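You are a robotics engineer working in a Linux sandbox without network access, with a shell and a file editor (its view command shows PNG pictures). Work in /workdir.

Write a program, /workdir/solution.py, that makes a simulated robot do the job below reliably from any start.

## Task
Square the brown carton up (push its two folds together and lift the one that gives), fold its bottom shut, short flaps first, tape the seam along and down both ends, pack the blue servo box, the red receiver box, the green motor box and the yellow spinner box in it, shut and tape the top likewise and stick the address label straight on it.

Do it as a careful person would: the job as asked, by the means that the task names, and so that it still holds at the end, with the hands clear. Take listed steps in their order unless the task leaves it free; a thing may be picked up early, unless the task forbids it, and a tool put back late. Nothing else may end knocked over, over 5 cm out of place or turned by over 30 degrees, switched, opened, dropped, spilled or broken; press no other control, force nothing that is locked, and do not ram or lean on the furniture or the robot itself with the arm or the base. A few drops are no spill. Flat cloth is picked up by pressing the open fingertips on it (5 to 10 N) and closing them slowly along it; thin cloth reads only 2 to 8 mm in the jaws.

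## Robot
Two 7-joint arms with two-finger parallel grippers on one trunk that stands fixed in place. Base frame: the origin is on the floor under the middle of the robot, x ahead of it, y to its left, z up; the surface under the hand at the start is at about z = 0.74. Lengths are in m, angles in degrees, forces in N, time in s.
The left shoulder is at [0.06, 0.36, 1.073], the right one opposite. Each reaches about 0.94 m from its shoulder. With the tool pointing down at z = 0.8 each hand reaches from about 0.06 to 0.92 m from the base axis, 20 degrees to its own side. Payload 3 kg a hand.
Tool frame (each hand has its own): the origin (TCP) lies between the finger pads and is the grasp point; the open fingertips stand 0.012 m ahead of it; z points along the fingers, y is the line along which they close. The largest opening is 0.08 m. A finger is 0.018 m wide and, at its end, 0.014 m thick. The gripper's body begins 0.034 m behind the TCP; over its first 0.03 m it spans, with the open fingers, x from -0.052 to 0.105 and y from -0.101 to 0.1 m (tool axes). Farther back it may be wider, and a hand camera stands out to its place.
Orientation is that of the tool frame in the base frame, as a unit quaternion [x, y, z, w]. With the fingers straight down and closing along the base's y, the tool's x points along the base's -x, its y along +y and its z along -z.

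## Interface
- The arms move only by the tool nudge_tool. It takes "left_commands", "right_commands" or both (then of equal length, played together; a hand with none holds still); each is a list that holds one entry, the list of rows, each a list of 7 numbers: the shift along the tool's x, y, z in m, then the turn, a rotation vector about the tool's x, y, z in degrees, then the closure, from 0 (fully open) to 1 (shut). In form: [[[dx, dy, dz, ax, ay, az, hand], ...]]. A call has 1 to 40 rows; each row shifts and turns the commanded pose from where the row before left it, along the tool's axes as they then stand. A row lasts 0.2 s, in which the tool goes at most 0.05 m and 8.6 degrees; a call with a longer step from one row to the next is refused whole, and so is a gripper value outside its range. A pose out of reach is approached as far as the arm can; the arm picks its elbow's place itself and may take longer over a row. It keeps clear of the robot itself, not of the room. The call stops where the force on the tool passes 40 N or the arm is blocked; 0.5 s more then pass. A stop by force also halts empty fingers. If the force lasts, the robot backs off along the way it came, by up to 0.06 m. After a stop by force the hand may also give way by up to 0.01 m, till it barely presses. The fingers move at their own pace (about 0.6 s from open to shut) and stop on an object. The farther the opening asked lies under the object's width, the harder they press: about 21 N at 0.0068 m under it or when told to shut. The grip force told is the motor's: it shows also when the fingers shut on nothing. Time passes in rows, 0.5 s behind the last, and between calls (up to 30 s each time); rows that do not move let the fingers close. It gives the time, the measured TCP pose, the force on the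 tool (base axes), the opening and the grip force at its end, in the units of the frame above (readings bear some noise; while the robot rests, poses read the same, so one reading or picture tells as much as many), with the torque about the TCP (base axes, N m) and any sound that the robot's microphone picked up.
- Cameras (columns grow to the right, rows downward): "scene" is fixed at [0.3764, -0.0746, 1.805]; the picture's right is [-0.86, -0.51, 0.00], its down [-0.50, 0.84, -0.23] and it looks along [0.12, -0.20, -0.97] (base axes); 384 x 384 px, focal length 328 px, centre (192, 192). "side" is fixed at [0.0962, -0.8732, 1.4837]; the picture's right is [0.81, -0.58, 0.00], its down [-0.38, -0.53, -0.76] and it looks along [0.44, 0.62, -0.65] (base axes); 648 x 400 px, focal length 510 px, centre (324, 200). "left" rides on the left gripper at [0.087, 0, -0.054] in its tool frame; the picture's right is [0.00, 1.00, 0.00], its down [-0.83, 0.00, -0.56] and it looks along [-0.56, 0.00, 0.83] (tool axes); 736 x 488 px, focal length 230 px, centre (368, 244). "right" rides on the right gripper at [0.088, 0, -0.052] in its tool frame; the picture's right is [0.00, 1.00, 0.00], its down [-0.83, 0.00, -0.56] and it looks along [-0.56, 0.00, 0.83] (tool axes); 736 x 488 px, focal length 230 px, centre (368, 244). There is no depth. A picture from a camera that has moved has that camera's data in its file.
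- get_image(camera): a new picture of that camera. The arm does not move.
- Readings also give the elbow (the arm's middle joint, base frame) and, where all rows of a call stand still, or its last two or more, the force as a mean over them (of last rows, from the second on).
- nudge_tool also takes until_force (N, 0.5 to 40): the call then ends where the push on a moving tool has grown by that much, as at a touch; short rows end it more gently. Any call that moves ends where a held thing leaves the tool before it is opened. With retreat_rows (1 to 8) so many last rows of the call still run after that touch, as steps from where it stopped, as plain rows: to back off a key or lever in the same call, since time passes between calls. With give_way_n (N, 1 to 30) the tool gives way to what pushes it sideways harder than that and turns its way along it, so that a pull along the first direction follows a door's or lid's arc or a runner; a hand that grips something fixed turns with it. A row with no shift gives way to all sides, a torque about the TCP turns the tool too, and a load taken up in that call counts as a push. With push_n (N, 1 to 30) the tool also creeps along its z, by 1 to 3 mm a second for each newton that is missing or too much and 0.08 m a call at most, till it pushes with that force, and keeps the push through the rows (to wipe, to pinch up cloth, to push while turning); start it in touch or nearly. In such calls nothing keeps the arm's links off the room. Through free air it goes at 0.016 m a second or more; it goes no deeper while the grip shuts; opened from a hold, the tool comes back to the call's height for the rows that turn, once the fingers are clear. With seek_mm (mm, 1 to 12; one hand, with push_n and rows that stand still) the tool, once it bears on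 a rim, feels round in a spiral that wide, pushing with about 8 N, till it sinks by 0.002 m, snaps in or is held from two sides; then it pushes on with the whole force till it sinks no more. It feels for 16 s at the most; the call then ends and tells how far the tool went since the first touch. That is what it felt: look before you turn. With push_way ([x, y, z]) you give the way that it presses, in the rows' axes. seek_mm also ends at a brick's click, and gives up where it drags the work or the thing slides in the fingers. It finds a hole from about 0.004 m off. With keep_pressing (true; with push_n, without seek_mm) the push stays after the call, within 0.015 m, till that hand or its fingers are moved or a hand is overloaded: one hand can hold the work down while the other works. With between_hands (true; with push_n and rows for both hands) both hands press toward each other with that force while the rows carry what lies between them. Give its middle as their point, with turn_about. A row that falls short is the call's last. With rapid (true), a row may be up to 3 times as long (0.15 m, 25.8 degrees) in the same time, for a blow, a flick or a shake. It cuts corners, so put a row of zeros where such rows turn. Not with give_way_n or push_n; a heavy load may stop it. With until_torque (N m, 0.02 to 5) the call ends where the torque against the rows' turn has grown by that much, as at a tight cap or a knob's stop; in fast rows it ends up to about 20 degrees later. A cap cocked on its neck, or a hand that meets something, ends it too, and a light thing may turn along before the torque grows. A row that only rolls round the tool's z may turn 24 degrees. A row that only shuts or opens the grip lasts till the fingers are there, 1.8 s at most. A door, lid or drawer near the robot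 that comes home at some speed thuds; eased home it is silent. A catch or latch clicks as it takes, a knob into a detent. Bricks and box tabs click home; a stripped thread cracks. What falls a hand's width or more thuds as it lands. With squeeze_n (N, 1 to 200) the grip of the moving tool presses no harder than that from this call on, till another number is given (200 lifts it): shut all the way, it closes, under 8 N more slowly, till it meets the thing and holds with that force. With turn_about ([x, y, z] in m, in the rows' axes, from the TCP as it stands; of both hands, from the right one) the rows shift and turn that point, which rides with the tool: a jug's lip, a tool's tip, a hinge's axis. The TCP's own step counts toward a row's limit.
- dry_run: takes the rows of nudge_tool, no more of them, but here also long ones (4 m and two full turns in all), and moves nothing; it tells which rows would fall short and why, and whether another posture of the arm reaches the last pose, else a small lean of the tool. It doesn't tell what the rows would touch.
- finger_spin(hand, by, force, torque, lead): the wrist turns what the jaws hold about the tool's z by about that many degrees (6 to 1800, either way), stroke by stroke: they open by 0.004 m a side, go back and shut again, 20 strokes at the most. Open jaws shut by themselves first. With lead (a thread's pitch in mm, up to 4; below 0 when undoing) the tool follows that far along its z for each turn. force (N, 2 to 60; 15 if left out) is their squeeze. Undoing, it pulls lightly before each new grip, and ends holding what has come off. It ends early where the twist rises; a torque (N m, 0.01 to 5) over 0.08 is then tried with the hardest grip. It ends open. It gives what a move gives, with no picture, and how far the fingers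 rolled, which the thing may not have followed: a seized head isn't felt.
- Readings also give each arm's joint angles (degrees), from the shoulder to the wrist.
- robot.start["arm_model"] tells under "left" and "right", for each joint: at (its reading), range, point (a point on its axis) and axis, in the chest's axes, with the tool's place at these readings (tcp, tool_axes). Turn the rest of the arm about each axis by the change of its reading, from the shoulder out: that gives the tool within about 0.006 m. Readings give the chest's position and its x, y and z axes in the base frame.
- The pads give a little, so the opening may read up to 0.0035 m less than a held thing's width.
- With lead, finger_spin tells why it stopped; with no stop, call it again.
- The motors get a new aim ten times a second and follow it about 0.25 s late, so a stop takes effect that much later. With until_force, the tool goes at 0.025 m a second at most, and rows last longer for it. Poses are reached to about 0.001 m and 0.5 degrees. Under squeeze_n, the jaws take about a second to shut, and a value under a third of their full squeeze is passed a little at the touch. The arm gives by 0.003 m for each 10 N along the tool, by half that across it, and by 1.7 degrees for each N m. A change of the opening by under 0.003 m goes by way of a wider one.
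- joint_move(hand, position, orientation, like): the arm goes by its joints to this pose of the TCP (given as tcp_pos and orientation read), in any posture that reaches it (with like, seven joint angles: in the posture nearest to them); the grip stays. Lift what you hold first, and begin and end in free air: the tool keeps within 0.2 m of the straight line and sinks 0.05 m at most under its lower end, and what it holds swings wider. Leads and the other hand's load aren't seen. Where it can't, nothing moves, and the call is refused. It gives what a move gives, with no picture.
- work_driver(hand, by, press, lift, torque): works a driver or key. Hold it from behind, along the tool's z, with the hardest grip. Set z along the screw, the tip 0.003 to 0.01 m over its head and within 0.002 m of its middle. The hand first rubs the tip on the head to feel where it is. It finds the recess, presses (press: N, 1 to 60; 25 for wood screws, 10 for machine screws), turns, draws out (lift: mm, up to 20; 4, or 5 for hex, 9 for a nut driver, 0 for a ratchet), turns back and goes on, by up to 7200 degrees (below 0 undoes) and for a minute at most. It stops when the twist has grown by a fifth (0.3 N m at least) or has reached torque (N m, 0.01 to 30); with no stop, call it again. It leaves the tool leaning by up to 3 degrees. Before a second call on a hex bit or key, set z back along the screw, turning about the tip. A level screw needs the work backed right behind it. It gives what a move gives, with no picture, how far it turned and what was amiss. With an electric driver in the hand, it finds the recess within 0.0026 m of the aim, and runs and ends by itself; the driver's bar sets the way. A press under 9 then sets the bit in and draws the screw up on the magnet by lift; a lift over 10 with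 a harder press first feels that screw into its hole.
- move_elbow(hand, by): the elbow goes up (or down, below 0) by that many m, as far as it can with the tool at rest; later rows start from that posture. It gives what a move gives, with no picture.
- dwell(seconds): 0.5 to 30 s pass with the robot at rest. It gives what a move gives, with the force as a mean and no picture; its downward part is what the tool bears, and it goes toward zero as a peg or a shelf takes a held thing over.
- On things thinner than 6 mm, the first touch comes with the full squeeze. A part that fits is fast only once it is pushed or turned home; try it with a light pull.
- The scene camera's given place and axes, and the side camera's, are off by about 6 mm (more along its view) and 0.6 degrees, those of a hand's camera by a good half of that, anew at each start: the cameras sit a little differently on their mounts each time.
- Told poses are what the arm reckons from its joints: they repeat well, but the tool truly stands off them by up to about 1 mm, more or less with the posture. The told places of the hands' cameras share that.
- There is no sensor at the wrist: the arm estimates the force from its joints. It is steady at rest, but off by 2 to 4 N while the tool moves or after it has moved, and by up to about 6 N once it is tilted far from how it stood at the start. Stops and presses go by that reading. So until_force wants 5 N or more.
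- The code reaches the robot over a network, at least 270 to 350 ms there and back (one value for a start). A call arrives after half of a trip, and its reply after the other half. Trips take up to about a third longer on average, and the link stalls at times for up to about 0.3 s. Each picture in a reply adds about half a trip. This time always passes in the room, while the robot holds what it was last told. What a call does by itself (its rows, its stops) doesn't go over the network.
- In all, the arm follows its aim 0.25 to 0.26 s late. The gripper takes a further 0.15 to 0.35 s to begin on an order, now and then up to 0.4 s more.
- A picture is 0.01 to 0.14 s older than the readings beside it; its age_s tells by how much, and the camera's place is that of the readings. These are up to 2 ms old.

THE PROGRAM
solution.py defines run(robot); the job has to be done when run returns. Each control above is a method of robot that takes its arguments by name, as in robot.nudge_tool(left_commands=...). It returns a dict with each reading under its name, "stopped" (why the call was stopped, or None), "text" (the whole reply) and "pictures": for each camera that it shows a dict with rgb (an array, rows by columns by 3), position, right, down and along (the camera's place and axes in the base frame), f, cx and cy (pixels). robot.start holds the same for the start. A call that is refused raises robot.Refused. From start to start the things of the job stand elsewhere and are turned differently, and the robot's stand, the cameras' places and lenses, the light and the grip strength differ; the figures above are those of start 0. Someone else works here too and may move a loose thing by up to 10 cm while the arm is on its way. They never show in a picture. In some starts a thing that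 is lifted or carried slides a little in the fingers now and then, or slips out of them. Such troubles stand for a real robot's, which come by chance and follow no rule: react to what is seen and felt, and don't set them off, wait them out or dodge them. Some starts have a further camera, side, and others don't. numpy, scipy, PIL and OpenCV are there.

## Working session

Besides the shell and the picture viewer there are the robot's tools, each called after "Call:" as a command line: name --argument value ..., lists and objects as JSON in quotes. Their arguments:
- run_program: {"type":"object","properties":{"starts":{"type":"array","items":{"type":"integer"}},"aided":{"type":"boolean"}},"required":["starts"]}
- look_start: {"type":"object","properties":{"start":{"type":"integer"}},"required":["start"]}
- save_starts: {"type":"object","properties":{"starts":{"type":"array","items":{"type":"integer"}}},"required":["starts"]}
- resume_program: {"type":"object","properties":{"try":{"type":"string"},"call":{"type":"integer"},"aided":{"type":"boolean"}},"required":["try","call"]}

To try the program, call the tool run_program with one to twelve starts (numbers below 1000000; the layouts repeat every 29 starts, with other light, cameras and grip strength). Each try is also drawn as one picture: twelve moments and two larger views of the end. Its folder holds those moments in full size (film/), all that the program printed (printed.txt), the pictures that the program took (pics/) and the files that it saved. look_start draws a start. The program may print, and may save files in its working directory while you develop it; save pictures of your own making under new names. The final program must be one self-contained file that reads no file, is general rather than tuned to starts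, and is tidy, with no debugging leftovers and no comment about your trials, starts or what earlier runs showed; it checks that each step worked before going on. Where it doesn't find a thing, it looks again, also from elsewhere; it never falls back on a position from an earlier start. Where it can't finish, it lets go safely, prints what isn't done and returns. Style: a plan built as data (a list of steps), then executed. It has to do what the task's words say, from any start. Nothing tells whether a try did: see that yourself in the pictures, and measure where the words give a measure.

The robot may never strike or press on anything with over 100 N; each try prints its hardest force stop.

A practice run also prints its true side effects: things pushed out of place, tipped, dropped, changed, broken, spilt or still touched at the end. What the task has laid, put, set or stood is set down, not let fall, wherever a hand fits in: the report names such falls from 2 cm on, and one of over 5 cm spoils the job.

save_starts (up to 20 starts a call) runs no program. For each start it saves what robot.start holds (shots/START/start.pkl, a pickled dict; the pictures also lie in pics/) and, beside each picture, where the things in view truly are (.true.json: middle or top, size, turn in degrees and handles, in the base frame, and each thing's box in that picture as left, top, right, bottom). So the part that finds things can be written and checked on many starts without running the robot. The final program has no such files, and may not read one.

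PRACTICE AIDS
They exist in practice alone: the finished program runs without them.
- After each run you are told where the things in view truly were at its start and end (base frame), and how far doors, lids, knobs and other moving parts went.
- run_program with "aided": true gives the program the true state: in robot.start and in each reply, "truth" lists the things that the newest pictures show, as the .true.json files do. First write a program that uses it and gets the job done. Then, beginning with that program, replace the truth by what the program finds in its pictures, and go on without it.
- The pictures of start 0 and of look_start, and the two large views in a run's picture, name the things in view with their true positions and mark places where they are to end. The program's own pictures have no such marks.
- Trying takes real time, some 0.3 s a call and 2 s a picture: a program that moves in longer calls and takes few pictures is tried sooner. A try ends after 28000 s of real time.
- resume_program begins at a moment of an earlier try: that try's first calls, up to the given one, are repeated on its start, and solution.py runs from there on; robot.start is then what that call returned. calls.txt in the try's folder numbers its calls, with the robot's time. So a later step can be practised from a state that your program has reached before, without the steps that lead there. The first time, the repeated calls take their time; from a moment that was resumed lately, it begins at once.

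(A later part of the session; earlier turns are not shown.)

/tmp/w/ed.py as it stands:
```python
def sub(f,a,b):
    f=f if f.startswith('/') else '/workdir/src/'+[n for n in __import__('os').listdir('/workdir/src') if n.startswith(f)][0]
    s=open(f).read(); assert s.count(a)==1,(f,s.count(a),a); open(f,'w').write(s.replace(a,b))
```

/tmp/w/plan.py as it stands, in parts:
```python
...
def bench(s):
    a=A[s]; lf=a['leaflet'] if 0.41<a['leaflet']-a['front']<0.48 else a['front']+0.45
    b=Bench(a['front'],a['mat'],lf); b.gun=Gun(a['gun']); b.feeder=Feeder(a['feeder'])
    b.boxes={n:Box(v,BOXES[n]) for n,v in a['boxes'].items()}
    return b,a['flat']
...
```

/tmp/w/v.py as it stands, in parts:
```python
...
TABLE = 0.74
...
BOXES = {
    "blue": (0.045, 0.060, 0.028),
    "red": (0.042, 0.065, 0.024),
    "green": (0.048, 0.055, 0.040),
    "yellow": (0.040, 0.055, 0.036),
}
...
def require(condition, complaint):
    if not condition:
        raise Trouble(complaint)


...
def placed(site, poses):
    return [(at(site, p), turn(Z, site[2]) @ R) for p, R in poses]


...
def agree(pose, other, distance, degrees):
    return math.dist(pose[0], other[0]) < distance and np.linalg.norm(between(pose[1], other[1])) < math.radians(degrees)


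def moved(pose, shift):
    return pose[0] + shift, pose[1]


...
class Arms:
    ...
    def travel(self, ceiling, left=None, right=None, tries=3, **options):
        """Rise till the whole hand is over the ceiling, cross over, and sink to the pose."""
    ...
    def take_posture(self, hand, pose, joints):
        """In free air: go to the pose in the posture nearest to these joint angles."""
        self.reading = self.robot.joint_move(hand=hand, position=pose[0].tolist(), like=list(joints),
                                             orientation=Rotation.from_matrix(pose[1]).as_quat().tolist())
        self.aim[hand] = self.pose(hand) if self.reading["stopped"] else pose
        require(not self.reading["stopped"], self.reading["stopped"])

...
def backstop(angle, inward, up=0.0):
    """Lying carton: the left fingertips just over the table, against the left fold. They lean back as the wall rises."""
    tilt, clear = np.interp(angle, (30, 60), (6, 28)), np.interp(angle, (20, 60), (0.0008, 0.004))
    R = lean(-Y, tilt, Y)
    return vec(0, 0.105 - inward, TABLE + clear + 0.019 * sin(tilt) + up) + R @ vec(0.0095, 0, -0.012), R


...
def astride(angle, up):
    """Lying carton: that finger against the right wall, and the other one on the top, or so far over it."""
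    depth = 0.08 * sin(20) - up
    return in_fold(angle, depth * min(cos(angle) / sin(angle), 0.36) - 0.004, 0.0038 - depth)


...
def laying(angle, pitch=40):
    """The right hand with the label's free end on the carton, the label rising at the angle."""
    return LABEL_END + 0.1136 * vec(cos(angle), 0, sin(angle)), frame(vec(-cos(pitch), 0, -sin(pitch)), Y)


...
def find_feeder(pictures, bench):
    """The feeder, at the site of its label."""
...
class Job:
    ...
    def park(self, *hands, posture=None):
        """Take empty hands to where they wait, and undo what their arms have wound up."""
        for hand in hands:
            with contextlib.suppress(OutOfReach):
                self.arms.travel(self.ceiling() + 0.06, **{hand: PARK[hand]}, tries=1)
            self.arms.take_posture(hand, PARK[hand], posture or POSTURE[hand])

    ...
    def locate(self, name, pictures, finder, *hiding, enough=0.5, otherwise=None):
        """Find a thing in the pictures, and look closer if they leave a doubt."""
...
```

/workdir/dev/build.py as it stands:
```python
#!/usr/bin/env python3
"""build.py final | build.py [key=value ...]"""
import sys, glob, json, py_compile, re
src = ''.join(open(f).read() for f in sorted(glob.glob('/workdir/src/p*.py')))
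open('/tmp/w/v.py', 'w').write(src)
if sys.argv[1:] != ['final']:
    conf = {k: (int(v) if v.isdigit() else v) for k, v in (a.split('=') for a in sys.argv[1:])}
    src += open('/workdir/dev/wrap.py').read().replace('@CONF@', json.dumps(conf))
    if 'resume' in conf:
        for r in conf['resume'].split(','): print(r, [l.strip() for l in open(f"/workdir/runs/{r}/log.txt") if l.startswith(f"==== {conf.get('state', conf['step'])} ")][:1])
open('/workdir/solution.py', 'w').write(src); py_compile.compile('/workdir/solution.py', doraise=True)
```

```bash
cd /workdir; grep -h -A1 -B1 "FIT paper" runs/086*/log.txt runs/074*/log.txt | grep "FIT paper" | sed -E 's/.* q([0-9.]+) .*/\1/' | tr '\n' ' '; echo; grep -h "SLIDE paper" runs/086*/log.txt runs/074*/log.txt; cd /tmp/w; cat > e3.py <<'EOF'
from ed import sub
sub('p1', "agree(self.aim[hand], poses[-1], 0.006, 5)", "agree(self.aim[hand], poses[-1], 0.01, 5)")
sub('p5', "support - 0.05 * (size != BOXES[name])", "support - 0.12 * (size != BOXES[name])")
sub('p6', "rising = [(backstop(a, 0.002), astride(", "rising = [(backstop(a, 0.002, 0.0007), astride(")
sub('p6', '''# For taping the right shoulder is turned, to keep clear of the gun's handle.
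GUN_POSTURE = (0, -18, -31, 130, -10, 65, -26)
''', '''# For taping the right shoulder is turned, to keep clear of the gun's handle. For labelling the elbow is up, clear of the left arm.
GUN_POSTURE = (0, -18, -31, 130, -10, 65, -26)
LABEL_POSTURE = (-8, 25, 16, 100, 0, 105, 100)
''')
sub('p6', '''        arms.travel(TABLE + 0.28, right=placed(site, [moved(laying(51), Z * 0.1)])[0], pace=0.025, degrees=6)
''', '''        above = placed(site, [moved(laying(51), Z * 0.1)])[0]
        self.park("left")
        arms.travel(TABLE + 0.28, right=above, pace=0.025, degrees=6)
        arms.take_posture("right", above, LABEL_POSTURE)
''')
sub('p6', '''        require(support > 0.4, "the label isn't on its feeder")
''', '''        self.bench.feeder = feeder if support > 0.55 else None
        require(self.bench.feeder, "the label isn't where it was")
''')
sub('p6', '''        bench.feeder = bench.feeder or self.locate("label", pictures, lambda seen: find_feeder(seen, bench))
        tall = [self.carton] * (self.carton.middle is not None)
''', '''        tall = [self.carton] * (self.carton.middle is not None)
        bench.feeder = bench.feeder or self.locate("label", pictures, lambda seen: find_feeder(seen, bench), *tall)
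''')
EOF
python e3.py; cd /workdir; python dev/build.py attempts=7
```

```text
1.00 0.01 0.80 1.00 0.02 0.99 1.00 0.02 0.93 0.98 0.00 0.86 1.00 0.03 0.99 1.00 0.01 0.99 0.02 0.91 0.99 0.00 1.00 0.99 0.00 1.00 0.98 0.01 0.99 1.00 0.01 0.95 1.00 0.03 0.99 1.00 0.00 1.00 0.99 0.00 0.99 
   SLIDE paper -4.0,0.2 0.3 q0.64
   SLIDE paper -3.3,0.5 -0.2 q0.55
   SLIDE paper -3.1,2.8 -0.8 q0.64
   SLIDE paper -3.2,2.7 -0.5 q0.62
   SLIDE paper -1.3,2.2 0.3 q0.53
   SLIDE paper -2.2,3.0 -0.2 q0.67
   SLIDE paper -1.2,1.4 -0.2 q0.67
   SLIDE paper -2.1,1.0 -0.2 q0.58
   SLIDE paper -3.8,-0.1 -0.2 q0.62
   SLIDE paper -1.4,0.7 -0.0 q0.53
   SLIDE paper -2.7,2.6 0.1 q0.53
   SLIDE paper -3.5,2.3 -0.8 q0.48
   SLIDE paper -3.2,1.5 -0.2 q0.62
```

Call:
run_program --starts '[87,88,89,92,93,94,96,97,98,104]' --aided true

```text
start 87: the program ran to its end; ended at 1179 s after 444 calls; force stops 0; side effects: none; picture: runs/088_start87/film.png
truly, at the start (base frame, m): brown carton middle [0.53, -0.314, 0.742], turned -112.0 degrees; blue servo box middle [0.617, 0.014, 0.754], turned -11.0 degrees; brown carton inside top [0.488, -0.297, 0.818], turned -112.0 degrees; red receiver box middle [0.419, -0.001, 0.752], turned -63.0 degrees; green motor box middle [0.431, -0.121, 0.76], turned -125.0 degrees; yellow spinner box middle [0.526, -0.017, 0.758], turned 164.0 degrees; address label middle [0.74, -0.131, 0.815], turned -69.0 degrees; grey sock middle [0.561, 0.13, 0.769], its own corners (two of the hem, then the upper outer ends) [[0.535, 0.095, 0.745], [0.59, 0.147, 0.749], [0.548, 0.166, 0.75], [0.593, 0.171, 0.75]], the middle of its top edge [0.559, 0.091, 0.775], 21% lying open; yellow polishing cloth middle [0.383, 0.151, 0.763], its own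 corners [[0.462, 0.175, 0.743], [0.442, 0.101, 0.75], [0.401, 0.096, 0.741], [0.357, 0.234, 0.742]], 22% lying open; brown carton back bottom flap middle [0.391, -0.42, 0.751], turned to 0.0 degrees (shut 90.0, open 0.0); brown carton front bottom flap middle [0.447, -0.281, 0.742], turned to 0.0 degrees (shut 90.0, open 0.0); brown carton left bottom flap middle [0.462, -0.254, 0.748], turned to 0.0 degrees (shut 90.0, open 0.0); grey sock middle [0.705, 0.126, 0.771], its own corners (two of the hem, then the upper outer ends) [[0.659, 0.146, 0.743], [0.695, 0.106, 0.754], [0.713, 0.134, 0.741], [0.73, 0.181, 0.742]], the middle of its top edge [0.713, 0.139, 0.83], 22% lying open; brown carton right bottom flap middle [0.384, -0.449, 0.744], turned to -0.0 degrees (shut 90.0, open 0.0); brown carton back wall middle [0.474, -0.453, 0.751], turned to 178.0 degrees (shut 90.0, open 0.0); brown carton left wall middle [0.541, -0.286, 0.748], turned to 2.0 degrees (shut 90.0, open 0.0)
truly, at the end (base frame, m): brown carton middle [0.565, -0.244, 0.793], turned 1.0 degrees; blue servo box middle [0.562, -0.285, 0.758], turned -179.0 degrees; brown carton inside top [0.566, -0.321, 0.748], turned 1.0 degrees; red receiver box middle [0.563, -0.355, 0.755], turned -179.0 degrees; green motor box middle [0.561, -0.351, 0.787], turned -179.0 degrees; yellow spinner box middle [0.561, -0.288, 0.79], turned 1.0 degrees; address label middle [0.568, -0.282, 0.845], turned 91.0 degrees; brown carton back top flap middle [0.56, -0.36, 0.843], turned to 89.9 degrees (shut 90.0, open 0.0); red tape gun middle [0.632, -0.644, 0.769], turned 7.0 degrees; yellow polishing cloth middle [0.383, 0.151, 0.763], its own corners [[0.462, 0.175, 0.743], [0.442, 0.101, 0.75], [0.401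, 0.096, 0.741], [0.357, 0.234, 0.742]], 22% lying open; brown carton back wall middle [0.561, -0.398, 0.792], turned to 87.7 degrees (shut 90.0, open 0.0); brown carton left top flap middle [0.494, -0.324, 0.839], turned to 89.9 degrees (shut 90.0, open 0.0); brown carton left wall middle [0.456, -0.322, 0.793], turned to 92.3 degrees (shut 90.0, open 0.0); brown carton right top flap middle [0.632, -0.319, 0.839], turned to 89.9 degrees (shut 90.0, open 0.0); brown carton front top flap middle [0.566, -0.283, 0.843], turned to 90.2 degrees (shut 90.0, open 0.0); red terry cloth middle [0.627, 0.304, 0.76], its own corners [[0.617, 0.329, 0.743], [0.731, 0.328, 0.743], [0.74, 0.3, 0.743], [0.544, 0.37, 0.743]], 26% lying open
truly, parts that move: brown carton back bottom flap turns from 90 (shut) to 0 (open) degrees: 0 at the start, 0 to 90.3 on the way, 89.9 at the end; brown carton front bottom flap turns from 90 (shut) to 0 (open) degrees: 0 at the start, 0 to 90.3 on the way, 89.9 at the end; brown carton left bottom flap turns from 90 (shut) to 0 (open) degrees: 0 at the start, 0 to 150.7 on the way, 89.7 at the end; brown carton right bottom flap turns from 90 (shut) to 0 (open) degrees: -0 at the start, -0 to 150.4 on the way, 89.7 at the end; brown carton back wall turns from 90 (shut) to 0 (open) degrees: 178 at the start, 45 to 178 on the way, 87.7 at the end; brown carton left wall turns from 90 (shut) to 0 (open) degrees: 2 at the start, 2 to 135 on the way, 92.3 at the end; brown carton back top flap turns from 90 (shut) to 0 (open) degrees: 0 at the start, -121.7 to 90.3 on the way, 89.9 at the end; brown carton right top flap turns from 90 (shut) to 0 (open) degrees: -0 at the start, -20.4 to 151.7 on the way, 89.9 at the end
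The carton is packed, taped and labelled.

start 88: the program ran to its end; ended at 1104 s after 421 calls; force stops 0; side effects: none; picture: runs/088_start88/film.png
truly, at the start (base frame, m): brown carton middle [0.538, -0.269, 0.742], turned -90.0 degrees; blue servo box middle [0.547, -0.08, 0.754], turned -88.0 degrees; brown carton inside top [0.494, -0.269, 0.818], turned -90.0 degrees; red receiver box middle [0.746, -0.027, 0.752], turned 109.0 degrees; green motor box middle [0.644, 0.008, 0.76], turned -89.0 degrees; yellow spinner box middle [0.544, 0.011, 0.758], turned -60.0 degrees; address label middle [0.743, -0.144, 0.815], turned -90.0 degrees; grey sock middle [0.705, 0.126, 0.771], its own corners (two of the hem, then the upper outer ends) [[0.659, 0.146, 0.743], [0.695, 0.106, 0.754], [0.713, 0.134, 0.741], [0.73, 0.181, 0.742]], the middle of its top edge [0.713, 0.139, 0.83], 22% lying open; grey sock middle [0.561, 0.13, 0.769], its own corners (two of the hem, then the upper outer ends) [[0.535, 0.095, 0.745], [0.59, 0.147, 0.749], [0.548, 0.166, 0.75], [0.593, 0.171, 0.75]], the middle of its top edge [0.559, 0.091, 0.775], 21% lying open; brown carton back wall middle [0.538, -0.419, 0.751], turned to 178.0 degrees (shut 90.0, open 0.0); brown carton back bottom flap middle [0.449, -0.419, 0.751], turned to 0.0 degrees (shut 90.0, open 0.0); brown carton front bottom flap middle [0.449, -0.269, 0.742], turned to 0.0 degrees (shut 90.0, open 0.0); brown carton left wall middle [0.538, -0.239, 0.748], turned to 2.0 degrees (shut 90.0, open 0.0); brown carton left bottom flap middle [0.453, -0.239, 0.748], turned to 0.0 degrees (shut 90.0, open 0.0); brown carton right wall middle [0.538, -0.449, 0.744], turned to 2.0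 degrees (shut 90.0, open 0.0); brown carton right bottom flap middle [0.453, -0.449, 0.744], turned to -0.0 degrees (shut 90.0, open 0.0)
truly, at the end (base frame, m): brown carton middle [0.548, -0.231, 0.793], turned 1.0 degrees; blue servo box middle [0.547, -0.278, 0.759], turned 91.0 degrees; brown carton inside top [0.549, -0.307, 0.748], turned 1.0 degrees; red receiver box middle [0.545, -0.339, 0.757], turned 89.0 degrees; green motor box middle [0.55, -0.341, 0.789], turned -91.0 degrees; yellow spinner box middle [0.548, -0.276, 0.791], turned -89.0 degrees; address label middle [0.553, -0.273, 0.845], turned 89.0 degrees; red tape gun middle [0.584, -0.662, 0.769], turned 10.0 degrees; brown carton back top flap middle [0.544, -0.346, 0.843], turned to 90.0 degrees (shut 90.0, open 0.0); yellow polishing cloth middle [0.383, 0.151, 0.763], its own corners [[0.462, 0.175, 0.743], [0.442, 0.101, 0.75], [0.401, 0.096, 0.741], [0.357, 0.234, 0.742]], 22% lying open; brown carton back wall middle [0.544, -0.384, 0.792], turned to 87.7 degrees (shut 90.0, open 0.0); brown carton left top flap middle [0.478, -0.31, 0.839], turned to 91.1 degrees (shut 90.0, open 0.0); brown carton left wall middle [0.439, -0.309, 0.792], turned to 92.3 degrees (shut 90.0, open 0.0); red terry cloth middle [0.627, 0.304, 0.76], its own corners [[0.617, 0.329, 0.743], [0.731, 0.328, 0.743], [0.74, 0.3, 0.743], [0.544, 0.37, 0.743]], 26% lying open; brown carton right top flap middle [0.615, -0.305, 0.839], turned to 89.9 degrees (shut 90.0, open 0.0); brown carton front top flap middle [0.549, -0.269, 0.843], turned to 90.2 degrees (shut 90.0, open 0.0)
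truly, parts that move: brown carton back wall turns from 90 (shut) to 0 (open) degrees: 178 at the start, 45 to 178 on the way, 87.7 at the end; brown carton back bottom flap turns from 90 (shut) to 0 (open) degrees: 0 at the start, 0 to 90.3 on the way, 89.9 at the end; brown carton front bottom flap turns from 90 (shut) to 0 (open) degrees: 0 at the start, 0 to 90.3 on the way, 89.9 at the end; brown carton left wall turns from 90 (shut) to 0 (open) degrees: 2 at the start, 2 to 135 on the way, 92.3 at the end; brown carton left bottom flap turns from 90 (shut) to 0 (open) degrees: 0 at the start, 0 to 151 on the way, 89.7 at the end; brown carton right wall turns from 90 (shut) to 0 (open) degrees: 2 at the start, 2 to 135 on the way, 92.3 at the end; brown carton right bottom flap turns from 90 (shut) to 0 (open) degrees: -0 at the start, -0 to 150.4 on the way, 89.7 at the end; brown carton back top flap turns from 90 (shut) to 0 (open) degrees: 0 at the start, -119.8 to 90.3 on the way, 90 at the end
The carton is packed, taped and labelled.

start 89: the program ran to its end; ended at 1295 s after 520 calls; force stops 0; side effects: none; picture: runs/088_start89/film.png
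truly, at the start (base frame, m): brown carton middle [0.495, -0.365, 0.742], turned -102.0 degrees; blue servo box middle [0.445, -0.037, 0.754], turned 117.0 degrees; brown carton inside top [0.451, -0.356, 0.818], turned -102.0 degrees; red receiver box middle [0.423, -0.156, 0.752], turned 101.0 degrees; green motor box middle [0.53, -0.148, 0.76], turned -72.0 degrees; yellow spinner box middle [0.638, -0.076, 0.758], turned -167.0 degrees; address label middle [0.737, -0.165, 0.815], turned -93.0 degrees; brown carton left bottom flap middle [0.417, -0.319, 0.748], turned to 0.0 degrees (shut 90.0, open 0.0); brown carton front bottom flap middle [0.408, -0.348, 0.742], turned to 0.0 degrees (shut 90.0, open 0.0); brown carton back bottom flap middle [0.378, -0.494, 0.751], turned to 0.0 degrees (shut 90.0, open 0.0); yellow polishing cloth middle [0.383, 0.101, 0.763], its own corners [[0.463, 0.125, 0.743], [0.442, 0.051, 0.75], [0.402, 0.046, 0.741], [0.357, 0.184, 0.742]], 22% lying open; brown carton left wall middle [0.501, -0.336, 0.748], turned to 2.0 degrees (shut 90.0, open 0.0); brown carton back wall middle [0.465, -0.512, 0.751], turned to 178.0 degrees (shut 90.0, open 0.0); grey sock middle [0.561, 0.08, 0.769], its own corners (two of the hem, then the upper outer ends) [[0.535, 0.045, 0.745], [0.59, 0.097, 0.749], [0.548, 0.116, 0.75], [0.593, 0.121, 0.75]], the middle of its top edge [0.559, 0.041, 0.775], 21% lying open; brown carton left top flap middle [0.584, -0.353, 0.748], turned to 0.0 degrees (shut 90.0, open 0.0); brown carton front top flap middle [0.582, -0.383, 0.742], turned to 0.0 degrees (shut 90.0, open 0.0)
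truly, at the end (base frame, m): brown carton middle [0.548, -0.229, 0.793], turned 1.0 degrees; blue servo box middle [0.546, -0.273, 0.759], turned -90.0 degrees; brown carton inside top [0.549, -0.305, 0.748], turned 1.0 degrees; red receiver box middle [0.546, -0.342, 0.755], turned -179.0 degrees; green motor box middle [0.545, -0.334, 0.787], turned 0.0 degrees; yellow spinner box middle [0.546, -0.278, 0.791], turned 0.0 degrees; address label middle [0.552, -0.267, 0.845], turned 91.0 degrees; red tape gun middle [0.585, -0.689, 0.769], turned 1.0 degrees; brown carton back top flap middle [0.543, -0.344, 0.843], turned to 90.0 degrees (shut 90.0, open 0.0); brown carton back wall middle [0.544, -0.382, 0.792], turned to 87.6 degrees (shut 90.0, open 0.0); brown carton left top flap middle [0.477, -0.308, 0.839], turned to 89.9 degrees (shut 90.0, open 0.0); yellow polishing cloth middle [0.383, 0.101, 0.763], its own corners [[0.463, 0.125, 0.743], [0.442, 0.051, 0.75], [0.402, 0.046, 0.741], [0.357, 0.184, 0.742]], 22% lying open; brown carton left wall middle [0.439, -0.307, 0.792], turned to 92.4 degrees (shut 90.0, open 0.0); brown carton right top flap middle [0.615, -0.303, 0.839], turned to 89.9 degrees (shut 90.0, open 0.0); brown carton front top flap middle [0.549, -0.267, 0.843], turned to 90.2 degrees (shut 90.0, open 0.0); red terry cloth middle [0.627, 0.254, 0.76], its own corners [[0.617, 0.279, 0.743], [0.731, 0.278, 0.743], [0.74, 0.25, 0.743], [0.544, 0.32, 0.743]], 26% lying open
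truly, parts that move: brown carton left bottom flap turns from 90 (shut) to 0 (open) degrees: 0 at the start, 0 to 151 on the way, 89.7 at the end; brown carton front bottom flap turns from 90 (shut) to 0 (open) degrees: 0 at the start, 0 to 90.3 on the way, 89.9 at the end; brown carton back bottom flap turns from 90 (shut) to 0 (open) degrees: 0 at the start, 0 to 90.3 on the way, 89.9 at the end; brown carton left wall turns from 90 (shut) to 0 (open) degrees: 2 at the start, 2 to 135 on the way, 92.4 at the end; brown carton back wall turns from 90 (shut) to 0 (open) degrees: 178 at the start, 45 to 178 on the way, 87.6 at the end; brown carton left top flap turns from 90 (shut) to 0 (open) degrees: 0 at the start, -78.8 to 150.7 on the way, 89.9 at the end; brown carton front top flap turns from 90 (shut) to 0 (open) degrees: 0 at the start, -125.1 to 90.3 on the way, 90.2 at the end; brown carton back top flap turns from 90 (shut) to 0 (open) degrees: 0 at the start, -118.7 to 90.3 on the way, 90 at the end
While trying to pack the blue servo box: stopped in row 15 (right hand): the held thing left the tool; the commanded pose is now the measured one
While trying to pack the green motor box: the green box isn't where it was
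While trying to pack the yellow spinner box: stopped in row 14 (right hand): the held thing left the tool; the commanded pose is now the measured one
The carton is packed, taped and labelled.

start 92: the program ran to its end; ended at 1134 s after 419 calls; force stops 0; side effects: none; picture: runs/088_start92/film.png
truly, at the start (base frame, m): brown carton middle [0.648, -0.225, 0.742], turned -104.0 degrees; blue servo box middle [0.595, -0.014, 0.754], turned 16.0 degrees; brown carton inside top [0.605, -0.214, 0.818], turned -104.0 degrees; red receiver box middle [0.506, -0.01, 0.752], turned -116.0 degrees; green motor box middle [0.744, -0.047, 0.76], turned -10.0 degrees; yellow spinner box middle [0.812, -0.286, 0.758], turned -15.0 degrees; address label middle [0.885, -0.134, 0.815], turned -70.0 degrees; brown carton back bottom flap middle [0.526, -0.349, 0.751], turned to 0.0 degrees (shut 90.0, open 0.0); brown carton back wall middle [0.612, -0.37, 0.751], turned to 178.0 degrees (shut 90.0, open 0.0); yellow polishing cloth middle [0.483, 0.151, 0.763], its own corners [[0.562, 0.175, 0.743], [0.542, 0.101, 0.75], [0.501, 0.096, 0.741], [0.457, 0.234, 0.742]], 22% lying open; brown carton back top flap middle [0.698, -0.392, 0.751], turned to 0.0 degrees (shut 90.0, open 0.0); red tape gun middle [0.657, -0.618, 0.769], turned -4.0 degrees; brown carton front bottom flap middle [0.562, -0.203, 0.742], turned to 0.0 degrees (shut 90.0, open 0.0); grey sock middle [0.661, 0.13, 0.769], its own corners (two of the hem, then the upper outer ends) [[0.635, 0.095, 0.745], [0.69, 0.147, 0.749], [0.648, 0.166, 0.75], [0.693, 0.171, 0.75]], the middle of its top edge [0.659, 0.091, 0.775], 21% lying open; brown carton left bottom flap middle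 [0.573, -0.175, 0.748], turned to 0.0 degrees (shut 90.0, open 0.0); brown carton left wall middle [0.656, -0.196, 0.748], turned to 2.0 degrees (shut 90.0, open 0.0)
truly, at the end (base frame, m): brown carton middle [0.558, -0.23, 0.792], turned 1.0 degrees; blue servo box middle [0.554, -0.275, 0.758], turned -179.0 degrees; brown carton inside top [0.559, -0.307, 0.748], turned 1.0 degrees; red receiver box middle [0.556, -0.345, 0.755], turned 1.0 degrees; green motor box middle [0.556, -0.34, 0.787], turned -89.0 degrees; yellow spinner box middle [0.554, -0.278, 0.79], turned 93.0 degrees; address label middle [0.559, -0.272, 0.845], turned 90.0 degrees; brown carton back top flap middle [0.553, -0.346, 0.843], turned to 90.0 degrees (shut 90.0, open 0.0); brown carton back wall middle [0.554, -0.384, 0.792], turned to 87.6 degrees (shut 90.0, open 0.0); red tape gun middle [0.654, -0.622, 0.769], turned -5.0 degrees; brown carton left top flap middle [0.487, -0.31, 0.839], turned to 90.0 degrees (shut 90.0, open 0.0); yellow polishing cloth middle [0.483, 0.151, 0.763], its own corners [[0.562, 0.175, 0.743], [0.542, 0.101, 0.75], [0.501, 0.096, 0.741], [0.457, 0.234, 0.742]], 22% lying open; brown carton left wall middle [0.449, -0.309, 0.792], turned to 92.4 degrees (shut 90.0, open 0.0); brown carton right top flap middle [0.624, -0.305, 0.839], turned to 90.0 degrees (shut 90.0, open 0.0); brown carton front top flap middle [0.558, -0.269, 0.843], turned to 90.3 degrees (shut 90.0, open 0.0)
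truly, parts that move: brown carton back bottom flap turns from 90 (shut) to 0 (open) degrees: 0 at the start, 0 to 90.3 on the way, 90 at the end; brown carton back wall turns from 90 (shut) to 0 (open) degrees: 178 at the start, 45 to 178 on the way, 87.6 at the end; brown carton back top flap turns from 90 (shut) to 0 (open) degrees: 0 at the start, -120.4 to 90.3 on the way, 90 at the end; brown carton front bottom flap turns from 90 (shut) to 0 (open) degrees: 0 at the start, 0 to 90.3 on the way, 90 at the end; brown carton left bottom flap turns from 90 (shut) to 0 (open) degrees: 0 at the start, 0 to 150.8 on the way, 89.7 at the end; brown carton left wall turns from 90 (shut) to 0 (open) degrees: 2 at the start, 2 to 135 on the way, 92.4 at the end; brown carton right wall turns from 90 (shut) to 0 (open) degrees: 2 at the start, 2 to 135 on the way, 92.4 at the end; brown carton right bottom flap turns from 90 (shut) to 0 (open) degrees: -0 at the start, -0 to 150.8 on the way, 89.7 at the end
The carton is packed, taped and labelled.

start 93: the program ran to its end; ended at 1147 s after 437 calls; force stops 0; side effects: none; picture: runs/088_start93/film.png
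truly, at the start (base frame, m): brown carton middle [0.457, -0.225, 0.742], turned -85.0 degrees; blue servo box middle [0.725, 0.003, 0.754], turned 53.0 degrees; brown carton inside top [0.413, -0.229, 0.818], turned -85.0 degrees; red receiver box middle [0.42, -0.009, 0.752], turned -119.0 degrees; green motor box middle [0.552, -0.023, 0.76], turned 125.0 degrees; yellow spinner box middle [0.666, -0.089, 0.758], turned -110.0 degrees; address label middle [0.781, -0.125, 0.815], turned -104.0 degrees; grey sock middle [0.561, 0.13, 0.769], its own corners (two of the hem, then the upper outer ends) [[0.535, 0.094, 0.745], [0.59, 0.146, 0.749], [0.548, 0.165, 0.75], [0.593, 0.171, 0.75]], the middle of its top edge [0.559, 0.091, 0.775], 21% lying open; yellow polishing cloth middle [0.383, 0.151, 0.763], its own corners [[0.463, 0.175, 0.743], [0.442, 0.101, 0.75], [0.402, 0.095, 0.741], [0.357, 0.234, 0.742]], 22% lying open; grey sock middle [0.705, 0.125, 0.771], its own corners (two of the hem, then the upper outer ends) [[0.659, 0.146, 0.743], [0.695, 0.106, 0.754], [0.713, 0.134, 0.741], [0.73, 0.18, 0.742]], the middle of its top edge [0.713, 0.138, 0.83], 22% lying open; red terry cloth middle [0.627, 0.303, 0.76], its own corners [[0.617, 0.329, 0.743], [0.731, 0.328, 0.743], [0.74, 0.3, 0.743], [0.545, 0.37, 0.743]], 26% lying open; brown carton back bottom flap middle [0.383, -0.383, 0.751], turned to 0.0 degrees (shut 90.0, open 0.0); brown carton back wall middle [0.471, -0.374, 0.751], turned to 178.0 degrees (shut 90.0, open 0.0); brown carton right bottom flap middle [0.389, -0.412, 0.744], turned to -0.0 degrees (shut 90.0, open 0.0); brown carton right wall middle [0.474, -0.405, 0.744], turned to 2.0 degrees (shut 90.0, open 0.0); brown carton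 front bottom flap middle [0.369, -0.234, 0.742], turned to 0.0 degrees (shut 90.0, open 0.0)
truly, at the end (base frame, m): brown carton middle [0.539, -0.236, 0.792], turned 1.0 degrees; blue servo box middle [0.538, -0.275, 0.758], turned 2.0 degrees; brown carton inside top [0.541, -0.313, 0.748], turned 1.0 degrees; red receiver box middle [0.539, -0.351, 0.755], turned 2.0 degrees; green motor box middle [0.538, -0.345, 0.787], turned -178.0 degrees; yellow spinner box middle [0.538, -0.284, 0.79], turned 2.0 degrees; address label middle [0.543, -0.275, 0.845], turned 91.0 degrees; red tape gun middle [0.604, -0.646, 0.769], turned -3.0 degrees; brown carton back top flap middle [0.537, -0.352, 0.843], turned to 90.0 degrees (shut 90.0, open 0.0); yellow polishing cloth middle [0.383, 0.151, 0.763], its own corners [[0.463, 0.175, 0.743], [0.442, 0.101, 0.75], [0.402, 0.095, 0.741], [0.357, 0.234, 0.742]], 22% lying open; brown carton back wall middle [0.538, -0.39, 0.792], turned to 88.1 degrees (shut 90.0, open 0.0); brown carton left top flap middle [0.47, -0.316, 0.839], turned to 90.0 degrees (shut 90.0, open 0.0); brown carton left wall middle [0.432, -0.316, 0.792], turned to 91.9 degrees (shut 90.0, open 0.0); brown carton right top flap middle [0.607, -0.31, 0.839], turned to 90.0 degrees (shut 90.0, open 0.0); brown carton front top flap middle [0.54, -0.274, 0.843], turned to 90.3 degrees (shut 90.0, open 0.0); red terry cloth middle [0.627, 0.303, 0.76], its own corners [[0.617, 0.329, 0.743], [0.731, 0.328, 0.743], [0.74, 0.3, 0.743], [0.545, 0.37, 0.743]], 26% lying open
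truly, parts that move: brown carton back bottom flap turns from 90 (shut) to 0 (open) degrees: 0 at the start, 0 to 90.3 on the way, 90 at the end; brown carton back wall turns from 90 (shut) to 0 (open) degrees: 178 at the start, 45 to 178 on the way, 88.1 at the end; brown carton right bottom flap turns from 90 (shut) to 0 (open) degrees: -0 at the start, -0 to 150.3 on the way, 89.7 at the end; brown carton right wall turns from 90 (shut) to 0 (open) degrees: 2 at the start, 2 to 135 on the way, 91.9 at the end; brown carton front bottom flap turns from 90 (shut) to 0 (open) degrees: 0 at the start, 0 to 90.3 on the way, 90 at the end; brown carton right top flap turns from 90 (shut) to 0 (open) degrees: -0 at the start, -21.7 to 152 on the way, 90 at the end; brown carton back top flap turns from 90 (shut) to 0 (open) degrees: 0 at the start, -121.1 to 90.3 on the way, 90 at the end; brown carton left top flap turns from 90 (shut) to 0 (open) degrees: 0 at the start, -73.9 to 146.7 on the way, 90 at the end
While trying to pack the yellow spinner box: the hand met something at the yellow box
The carton is packed, taped and labelled.

start 94: the program ran to its end; ended at 1229 s after 464 calls; force stops 0; side effects: none; picture: runs/088_start94/film.png
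truly, at the start (base frame, m): brown carton middle [0.644, -0.255, 0.742], turned -90.0 degrees; blue servo box middle [0.529, -0.099, 0.754], turned -178.0 degrees; brown carton inside top [0.599, -0.255, 0.818], turned -90.0 degrees; red receiver box middle [0.519, -0.002, 0.752], turned -108.0 degrees; green motor box middle [0.653, -0.062, 0.76], turned -146.0 degrees; yellow spinner box middle [0.764, 0.034, 0.758], turned 168.0 degrees; address label middle [0.829, -0.089, 0.815], turned -83.0 degrees; grey sock middle [0.661, 0.13, 0.769], its own corners (two of the hem, then the upper outer ends) [[0.635, 0.095, 0.745], [0.69, 0.147, 0.749], [0.648, 0.166, 0.75], [0.693, 0.171, 0.75]], the middle of its top edge [0.659, 0.091, 0.775], 21% lying open; yellow polishing cloth middle [0.483, 0.151, 0.763], its own corners [[0.562, 0.175, 0.743], [0.542, 0.101, 0.75], [0.501, 0.096, 0.741], [0.457, 0.234, 0.742]], 22% lying open; grey sock middle [0.805, 0.126, 0.771], its own corners (two of the hem, then the upper outer ends) [[0.759, 0.146, 0.743], [0.795, 0.106, 0.754], [0.813, 0.134, 0.741], [0.83, 0.181, 0.742]], the middle of its top edge [0.813, 0.139, 0.83], 22% lying open; red terry cloth middle [0.727, 0.304, 0.76], its own corners [[0.717, 0.329, 0.743], [0.831, 0.328, 0.743], [0.84, 0.3, 0.743], [0.644, 0.37, 0.743]], 26% lying open; brown carton front bottom flap middle [0.555, -0.255, 0.742], turned to 0.0 degrees (shut 90.0, open 0.0); brown carton left bottom flap middle [0.559, -0.225, 0.748], turned to 0.0 degrees (shut 90.0, open 0.0); brown carton back bottom flap middle [0.554, -0.405, 0.751], turned to 0.0 degrees (shut 90.0, open 0.0); brown carton right bottom flap middle [0.558, -0.435, 0.744], turned to -0.0 degrees (shut 90.0, open 0.0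); brown carton left wall middle [0.644, -0.225, 0.748], turned to 2.0 degrees (shut 90.0, open 0.0)
truly, at the end (base frame, m): brown carton middle [0.562, -0.237, 0.792], turned 1.0 degrees; blue servo box middle [0.559, -0.281, 0.758], turned 2.0 degrees; brown carton inside top [0.564, -0.314, 0.748], turned 1.0 degrees; red receiver box middle [0.56, -0.346, 0.759], turned -89.0 degrees; green motor box middle [0.559, -0.344, 0.791], turned -179.0 degrees; yellow spinner box middle [0.558, -0.285, 0.789], turned -89.0 degrees; address label middle [0.562, -0.279, 0.845], turned 90.0 degrees; brown carton back top flap middle [0.558, -0.353, 0.843], turned to 90.0 degrees (shut 90.0, open 0.0); brown carton back wall middle [0.559, -0.391, 0.792], turned to 87.6 degrees (shut 90.0, open 0.0); brown carton left top flap middle [0.492, -0.317, 0.839], turned to 90.8 degrees (shut 90.0, open 0.0); yellow polishing cloth middle [0.483, 0.151, 0.763], its own corners [[0.562, 0.175, 0.743], [0.542, 0.101, 0.75], [0.501, 0.096, 0.741], [0.457, 0.234, 0.742]], 22% lying open; brown carton left wall middle [0.454, -0.317, 0.792], turned to 92.4 degrees (shut 90.0, open 0.0); red tape gun middle [0.719, -0.645, 0.769], turned 15.0 degrees; brown carton right top flap middle [0.629, -0.311, 0.839], turned to 90.0 degrees (shut 90.0, open 0.0); brown carton front top flap middle [0.563, -0.275, 0.843], turned to 90.3 degrees (shut 90.0, open 0.0)
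truly, parts that move: brown carton front bottom flap turns from 90 (shut) to 0 (open) degrees: 0 at the start, 0 to 90.3 on the way, 90 at the end; brown carton left bottom flap turns from 90 (shut) to 0 (open) degrees: 0 at the start, 0 to 152 on the way, 89.7 at the end; brown carton back bottom flap turns from 90 (shut) to 0 (open) degrees: 0 at the start, 0 to 90.3 on the way, 90 at the end; brown carton right bottom flap turns from 90 (shut) to 0 (open) degrees: -0 at the start, -0 to 151.1 on the way, 89.7 at the end; brown carton left wall turns from 90 (shut) to 0 (open) degrees: 2 at the start, 2 to 135 on the way, 92.4 at the end; brown carton right wall turns from 90 (shut) to 0 (open) degrees: 2 at the start, 2 to 135 on the way, 92.4 at the end; brown carton back wall turns from 90 (shut) to 0 (open) degrees: 178 at the start, 45 to 178 on the way, 87.6 at the end; brown carton right top flap turns from 90 (shut) to 0 (open) degrees: -0 at the start, -25.6 to 150.8 on the way, 90 at the end
While trying to pack the yellow spinner box: stopped in row 19 (right hand): the held thing left the tool; the commanded pose is now the measured one
The carton is packed, taped and labelled.

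start 96: the program ran to its end; ended at 1048 s after 395 calls; force stops 0; side effects: none; picture: runs/088_start96/film.png
truly, at the start (base frame, m): brown carton middle [0.588, -0.304, 0.742], turned -82.0 degrees; blue servo box middle [0.506, -0.02, 0.754], turned -107.0 degrees; brown carton inside top [0.544, -0.31, 0.818], turned -82.0 degrees; red receiver box middle [0.669, -0.027, 0.752], turned -88.0 degrees; green motor box middle [0.689, -0.117, 0.76], turned -50.0 degrees; yellow spinner box middle [0.759, -0.282, 0.758], turned 151.0 degrees; address label middle [0.803, -0.074, 0.815], turned -93.0 degrees; brown carton back bottom flap middle [0.521, -0.465, 0.751], turned to 0.0 degrees (shut 90.0, open 0.0); yellow polishing cloth middle [0.433, 0.151, 0.763], its own corners [[0.512, 0.175, 0.743], [0.492, 0.101, 0.75], [0.451, 0.096, 0.741], [0.407, 0.234, 0.742]], 22% lying open; brown carton right bottom flap middle [0.529, -0.494, 0.744], turned to -0.0 degrees (shut 90.0, open 0.0); brown carton front bottom flap middle [0.5, -0.316, 0.742], turned to 0.0 degrees (shut 90.0, open 0.0); brown carton back wall middle [0.609, -0.453, 0.751], turned to 178.0 degrees (shut 90.0, open 0.0); brown carton left bottom flap middle [0.5, -0.286, 0.748], turned to 0.0 degrees (shut 90.0, open 0.0); brown carton right wall middle [0.613, -0.483, 0.744], turned to 2.0 degrees (shut 90.0, open 0.0); brown carton left wall middle [0.584, -0.274, 0.748], turned to 2.0 degrees (shut 90.0, open 0.0); brown carton back top flap middle [0.697, -0.44, 0.751], turned to 0.0 degrees (shut 90.0, open 0.0)
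truly, at the end (base frame, m): brown carton middle [0.549, -0.23, 0.793], turned 0.0 degrees; blue servo box middle [0.545, -0.274, 0.758], turned -179.0 degrees; brown carton inside top [0.549, -0.307, 0.748], turned 0.0 degrees; green motor box middle [0.546, -0.34, 0.787], turned -10.0 degrees; yellow spinner box middle [0.543, -0.275, 0.79], turned 0.0 degrees; address label middle [0.555, -0.272, 0.845], turned 89.0 degrees; brown carton back top flap middle [0.543, -0.346, 0.843], turned to 90.0 degrees (shut 90.0, open 0.0); brown carton back wall middle [0.543, -0.384, 0.792], turned to 87.6 degrees (shut 90.0, open 0.0); yellow polishing cloth middle [0.433, 0.151, 0.763], its own corners [[0.512, 0.175, 0.743], [0.492, 0.101, 0.75], [0.451, 0.096, 0.741], [0.407, 0.234, 0.742]], 22% lying open; brown carton left top flap middle [0.478, -0.309, 0.839], turned to 90.0 degrees (shut 90.0, open 0.0); red tape gun middle [0.672, -0.628, 0.769], turned 8.0 degrees; brown carton left wall middle [0.439, -0.307, 0.792], turned to 92.4 degrees (shut 90.0, open 0.0); brown carton right top flap middle [0.615, -0.306, 0.839], turned to 89.9 degrees (shut 90.0, open 0.0); brown carton front top flap middle [0.549, -0.269, 0.843], turned to 90.2 degrees (shut 90.0, open 0.0)
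truly, parts that move: brown carton back bottom flap turns from 90 (shut) to 0 (open) degrees: 0 at the start, 0 to 90.3 on the way, 89.9 at the end; brown carton right bottom flap turns from 90 (shut) to 0 (open) degrees: -0 at the start, -0 to 151.1 on the way, 89.7 at the end; brown carton front bottom flap turns from 90 (shut) to 0 (open) degrees: 0 at the start, -0.1 to 90.3 on the way, 89.9 at the end; brown carton back wall turns from 90 (shut) to 0 (open) degrees: 178 at the start, 45 to 178 on the way, 87.6 at the end; brown carton left bottom flap turns from 90 (shut) to 0 (open) degrees: 0 at the start, 0 to 150.2 on the way, 89.7 at the end; brown carton right wall turns from 90 (shut) to 0 (open) degrees: 2 at the start, 2 to 135 on the way, 92.4 at the end; brown carton left wall turns from 90 (shut) to 0 (open) degrees: 2 at the start, 2 to 135 on the way, 92.4 at the end; brown carton back top flap turns from 90 (shut) to 0 (open) degrees: 0 at the start, -120.3 to 90.3 on the way, 90 at the end
The carton is packed, taped and labelled.

start 97: the program ran to its end; ended at 1040 s after 394 calls; force stops 0; side effects: none; picture: runs/088_start97/film.png
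truly, at the start (base frame, m): brown carton middle [0.538, -0.269, 0.742], turned -90.0 degrees; blue servo box middle [0.733, -0.023, 0.754], turned -156.0 degrees; brown carton inside top [0.494, -0.269, 0.818], turned -90.0 degrees; red receiver box middle [0.469, -0.076, 0.752], turned -161.0 degrees; green motor box middle [0.393, -0.022, 0.76], turned -1.0 degrees; yellow spinner box middle [0.595, -0.012, 0.758], turned 171.0 degrees; address label middle [0.743, -0.144, 0.815], turned -90.0 degrees; brown carton back bottom flap middle [0.449, -0.419, 0.751], turned to 0.0 degrees (shut 90.0, open 0.0); brown carton back wall middle [0.538, -0.419, 0.751], turned to 178.0 degrees (shut 90.0, open 0.0); grey sock middle [0.561, 0.13, 0.769], its own corners (two of the hem, then the upper outer ends) [[0.535, 0.095, 0.745], [0.59, 0.147, 0.749], [0.548, 0.166, 0.75], [0.593, 0.171, 0.75]], the middle of its top edge [0.559, 0.091, 0.775], 21% lying open; brown carton right bottom flap middle [0.453, -0.449, 0.744], turned to -0.0 degrees (shut 90.0, open 0.0); brown carton right wall middle [0.538, -0.449, 0.744], turned to 2.0 degrees (shut 90.0, open 0.0); yellow polishing cloth middle [0.383, 0.151, 0.763], its own corners [[0.462, 0.175, 0.743], [0.442, 0.101, 0.75], [0.401, 0.096, 0.741], [0.357, 0.234, 0.742]], 22% lying open; brown carton back top flap middle [0.627, -0.419, 0.751], turned to 0.0 degrees (shut 90.0, open 0.0); brown carton front bottom flap middle [0.449, -0.269, 0.742], turned to 0.0 degrees (shut 90.0, open 0.0); brown carton right top flap middle [0.623, -0.449, 0.744], turned to -0.0 degrees (shut 90.0, open 0.0)
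truly, at the end (base frame, m): brown carton middle [0.548, -0.227, 0.793], turned 3.0 degrees; blue servo box middle [0.546, -0.269, 0.758], turned 3.0 degrees; brown carton inside top [0.552, -0.304, 0.748], turned 3.0 degrees; red receiver box middle [0.548, -0.339, 0.755], turned -177.0 degrees; green motor box middle [0.549, -0.334, 0.787], turned 3.0 degrees; address label middle [0.552, -0.268, 0.845], turned 93.0 degrees; red tape gun middle [0.583, -0.66, 0.769], turned 10.0 degrees; brown carton back top flap middle [0.547, -0.343, 0.843], turned to 90.0 degrees (shut 90.0, open 0.0); yellow polishing cloth middle [0.383, 0.151, 0.763], its own corners [[0.462, 0.175, 0.743], [0.442, 0.101, 0.75], [0.401, 0.096, 0.741], [0.357, 0.234, 0.742]], 22% lying open; brown carton back wall middle [0.549, -0.381, 0.792], turned to 87.6 degrees (shut 90.0, open 0.0); brown carton left top flap middle [0.48, -0.309, 0.839], turned to 89.9 degrees (shut 90.0, open 0.0); brown carton left wall middle [0.442, -0.309, 0.792], turned to 92.4 degrees (shut 90.0, open 0.0); red terry cloth middle [0.627, 0.304, 0.76], its own corners [[0.617, 0.329, 0.743], [0.731, 0.328, 0.743], [0.74, 0.3, 0.743], [0.544, 0.37, 0.743]], 26% lying open; brown carton right top flap middle [0.617, -0.299, 0.839], turned to 89.9 degrees (shut 90.0, open 0.0); brown carton front top flap middle [0.55, -0.265, 0.843], turned to 90.2 degrees (shut 90.0, open 0.0)
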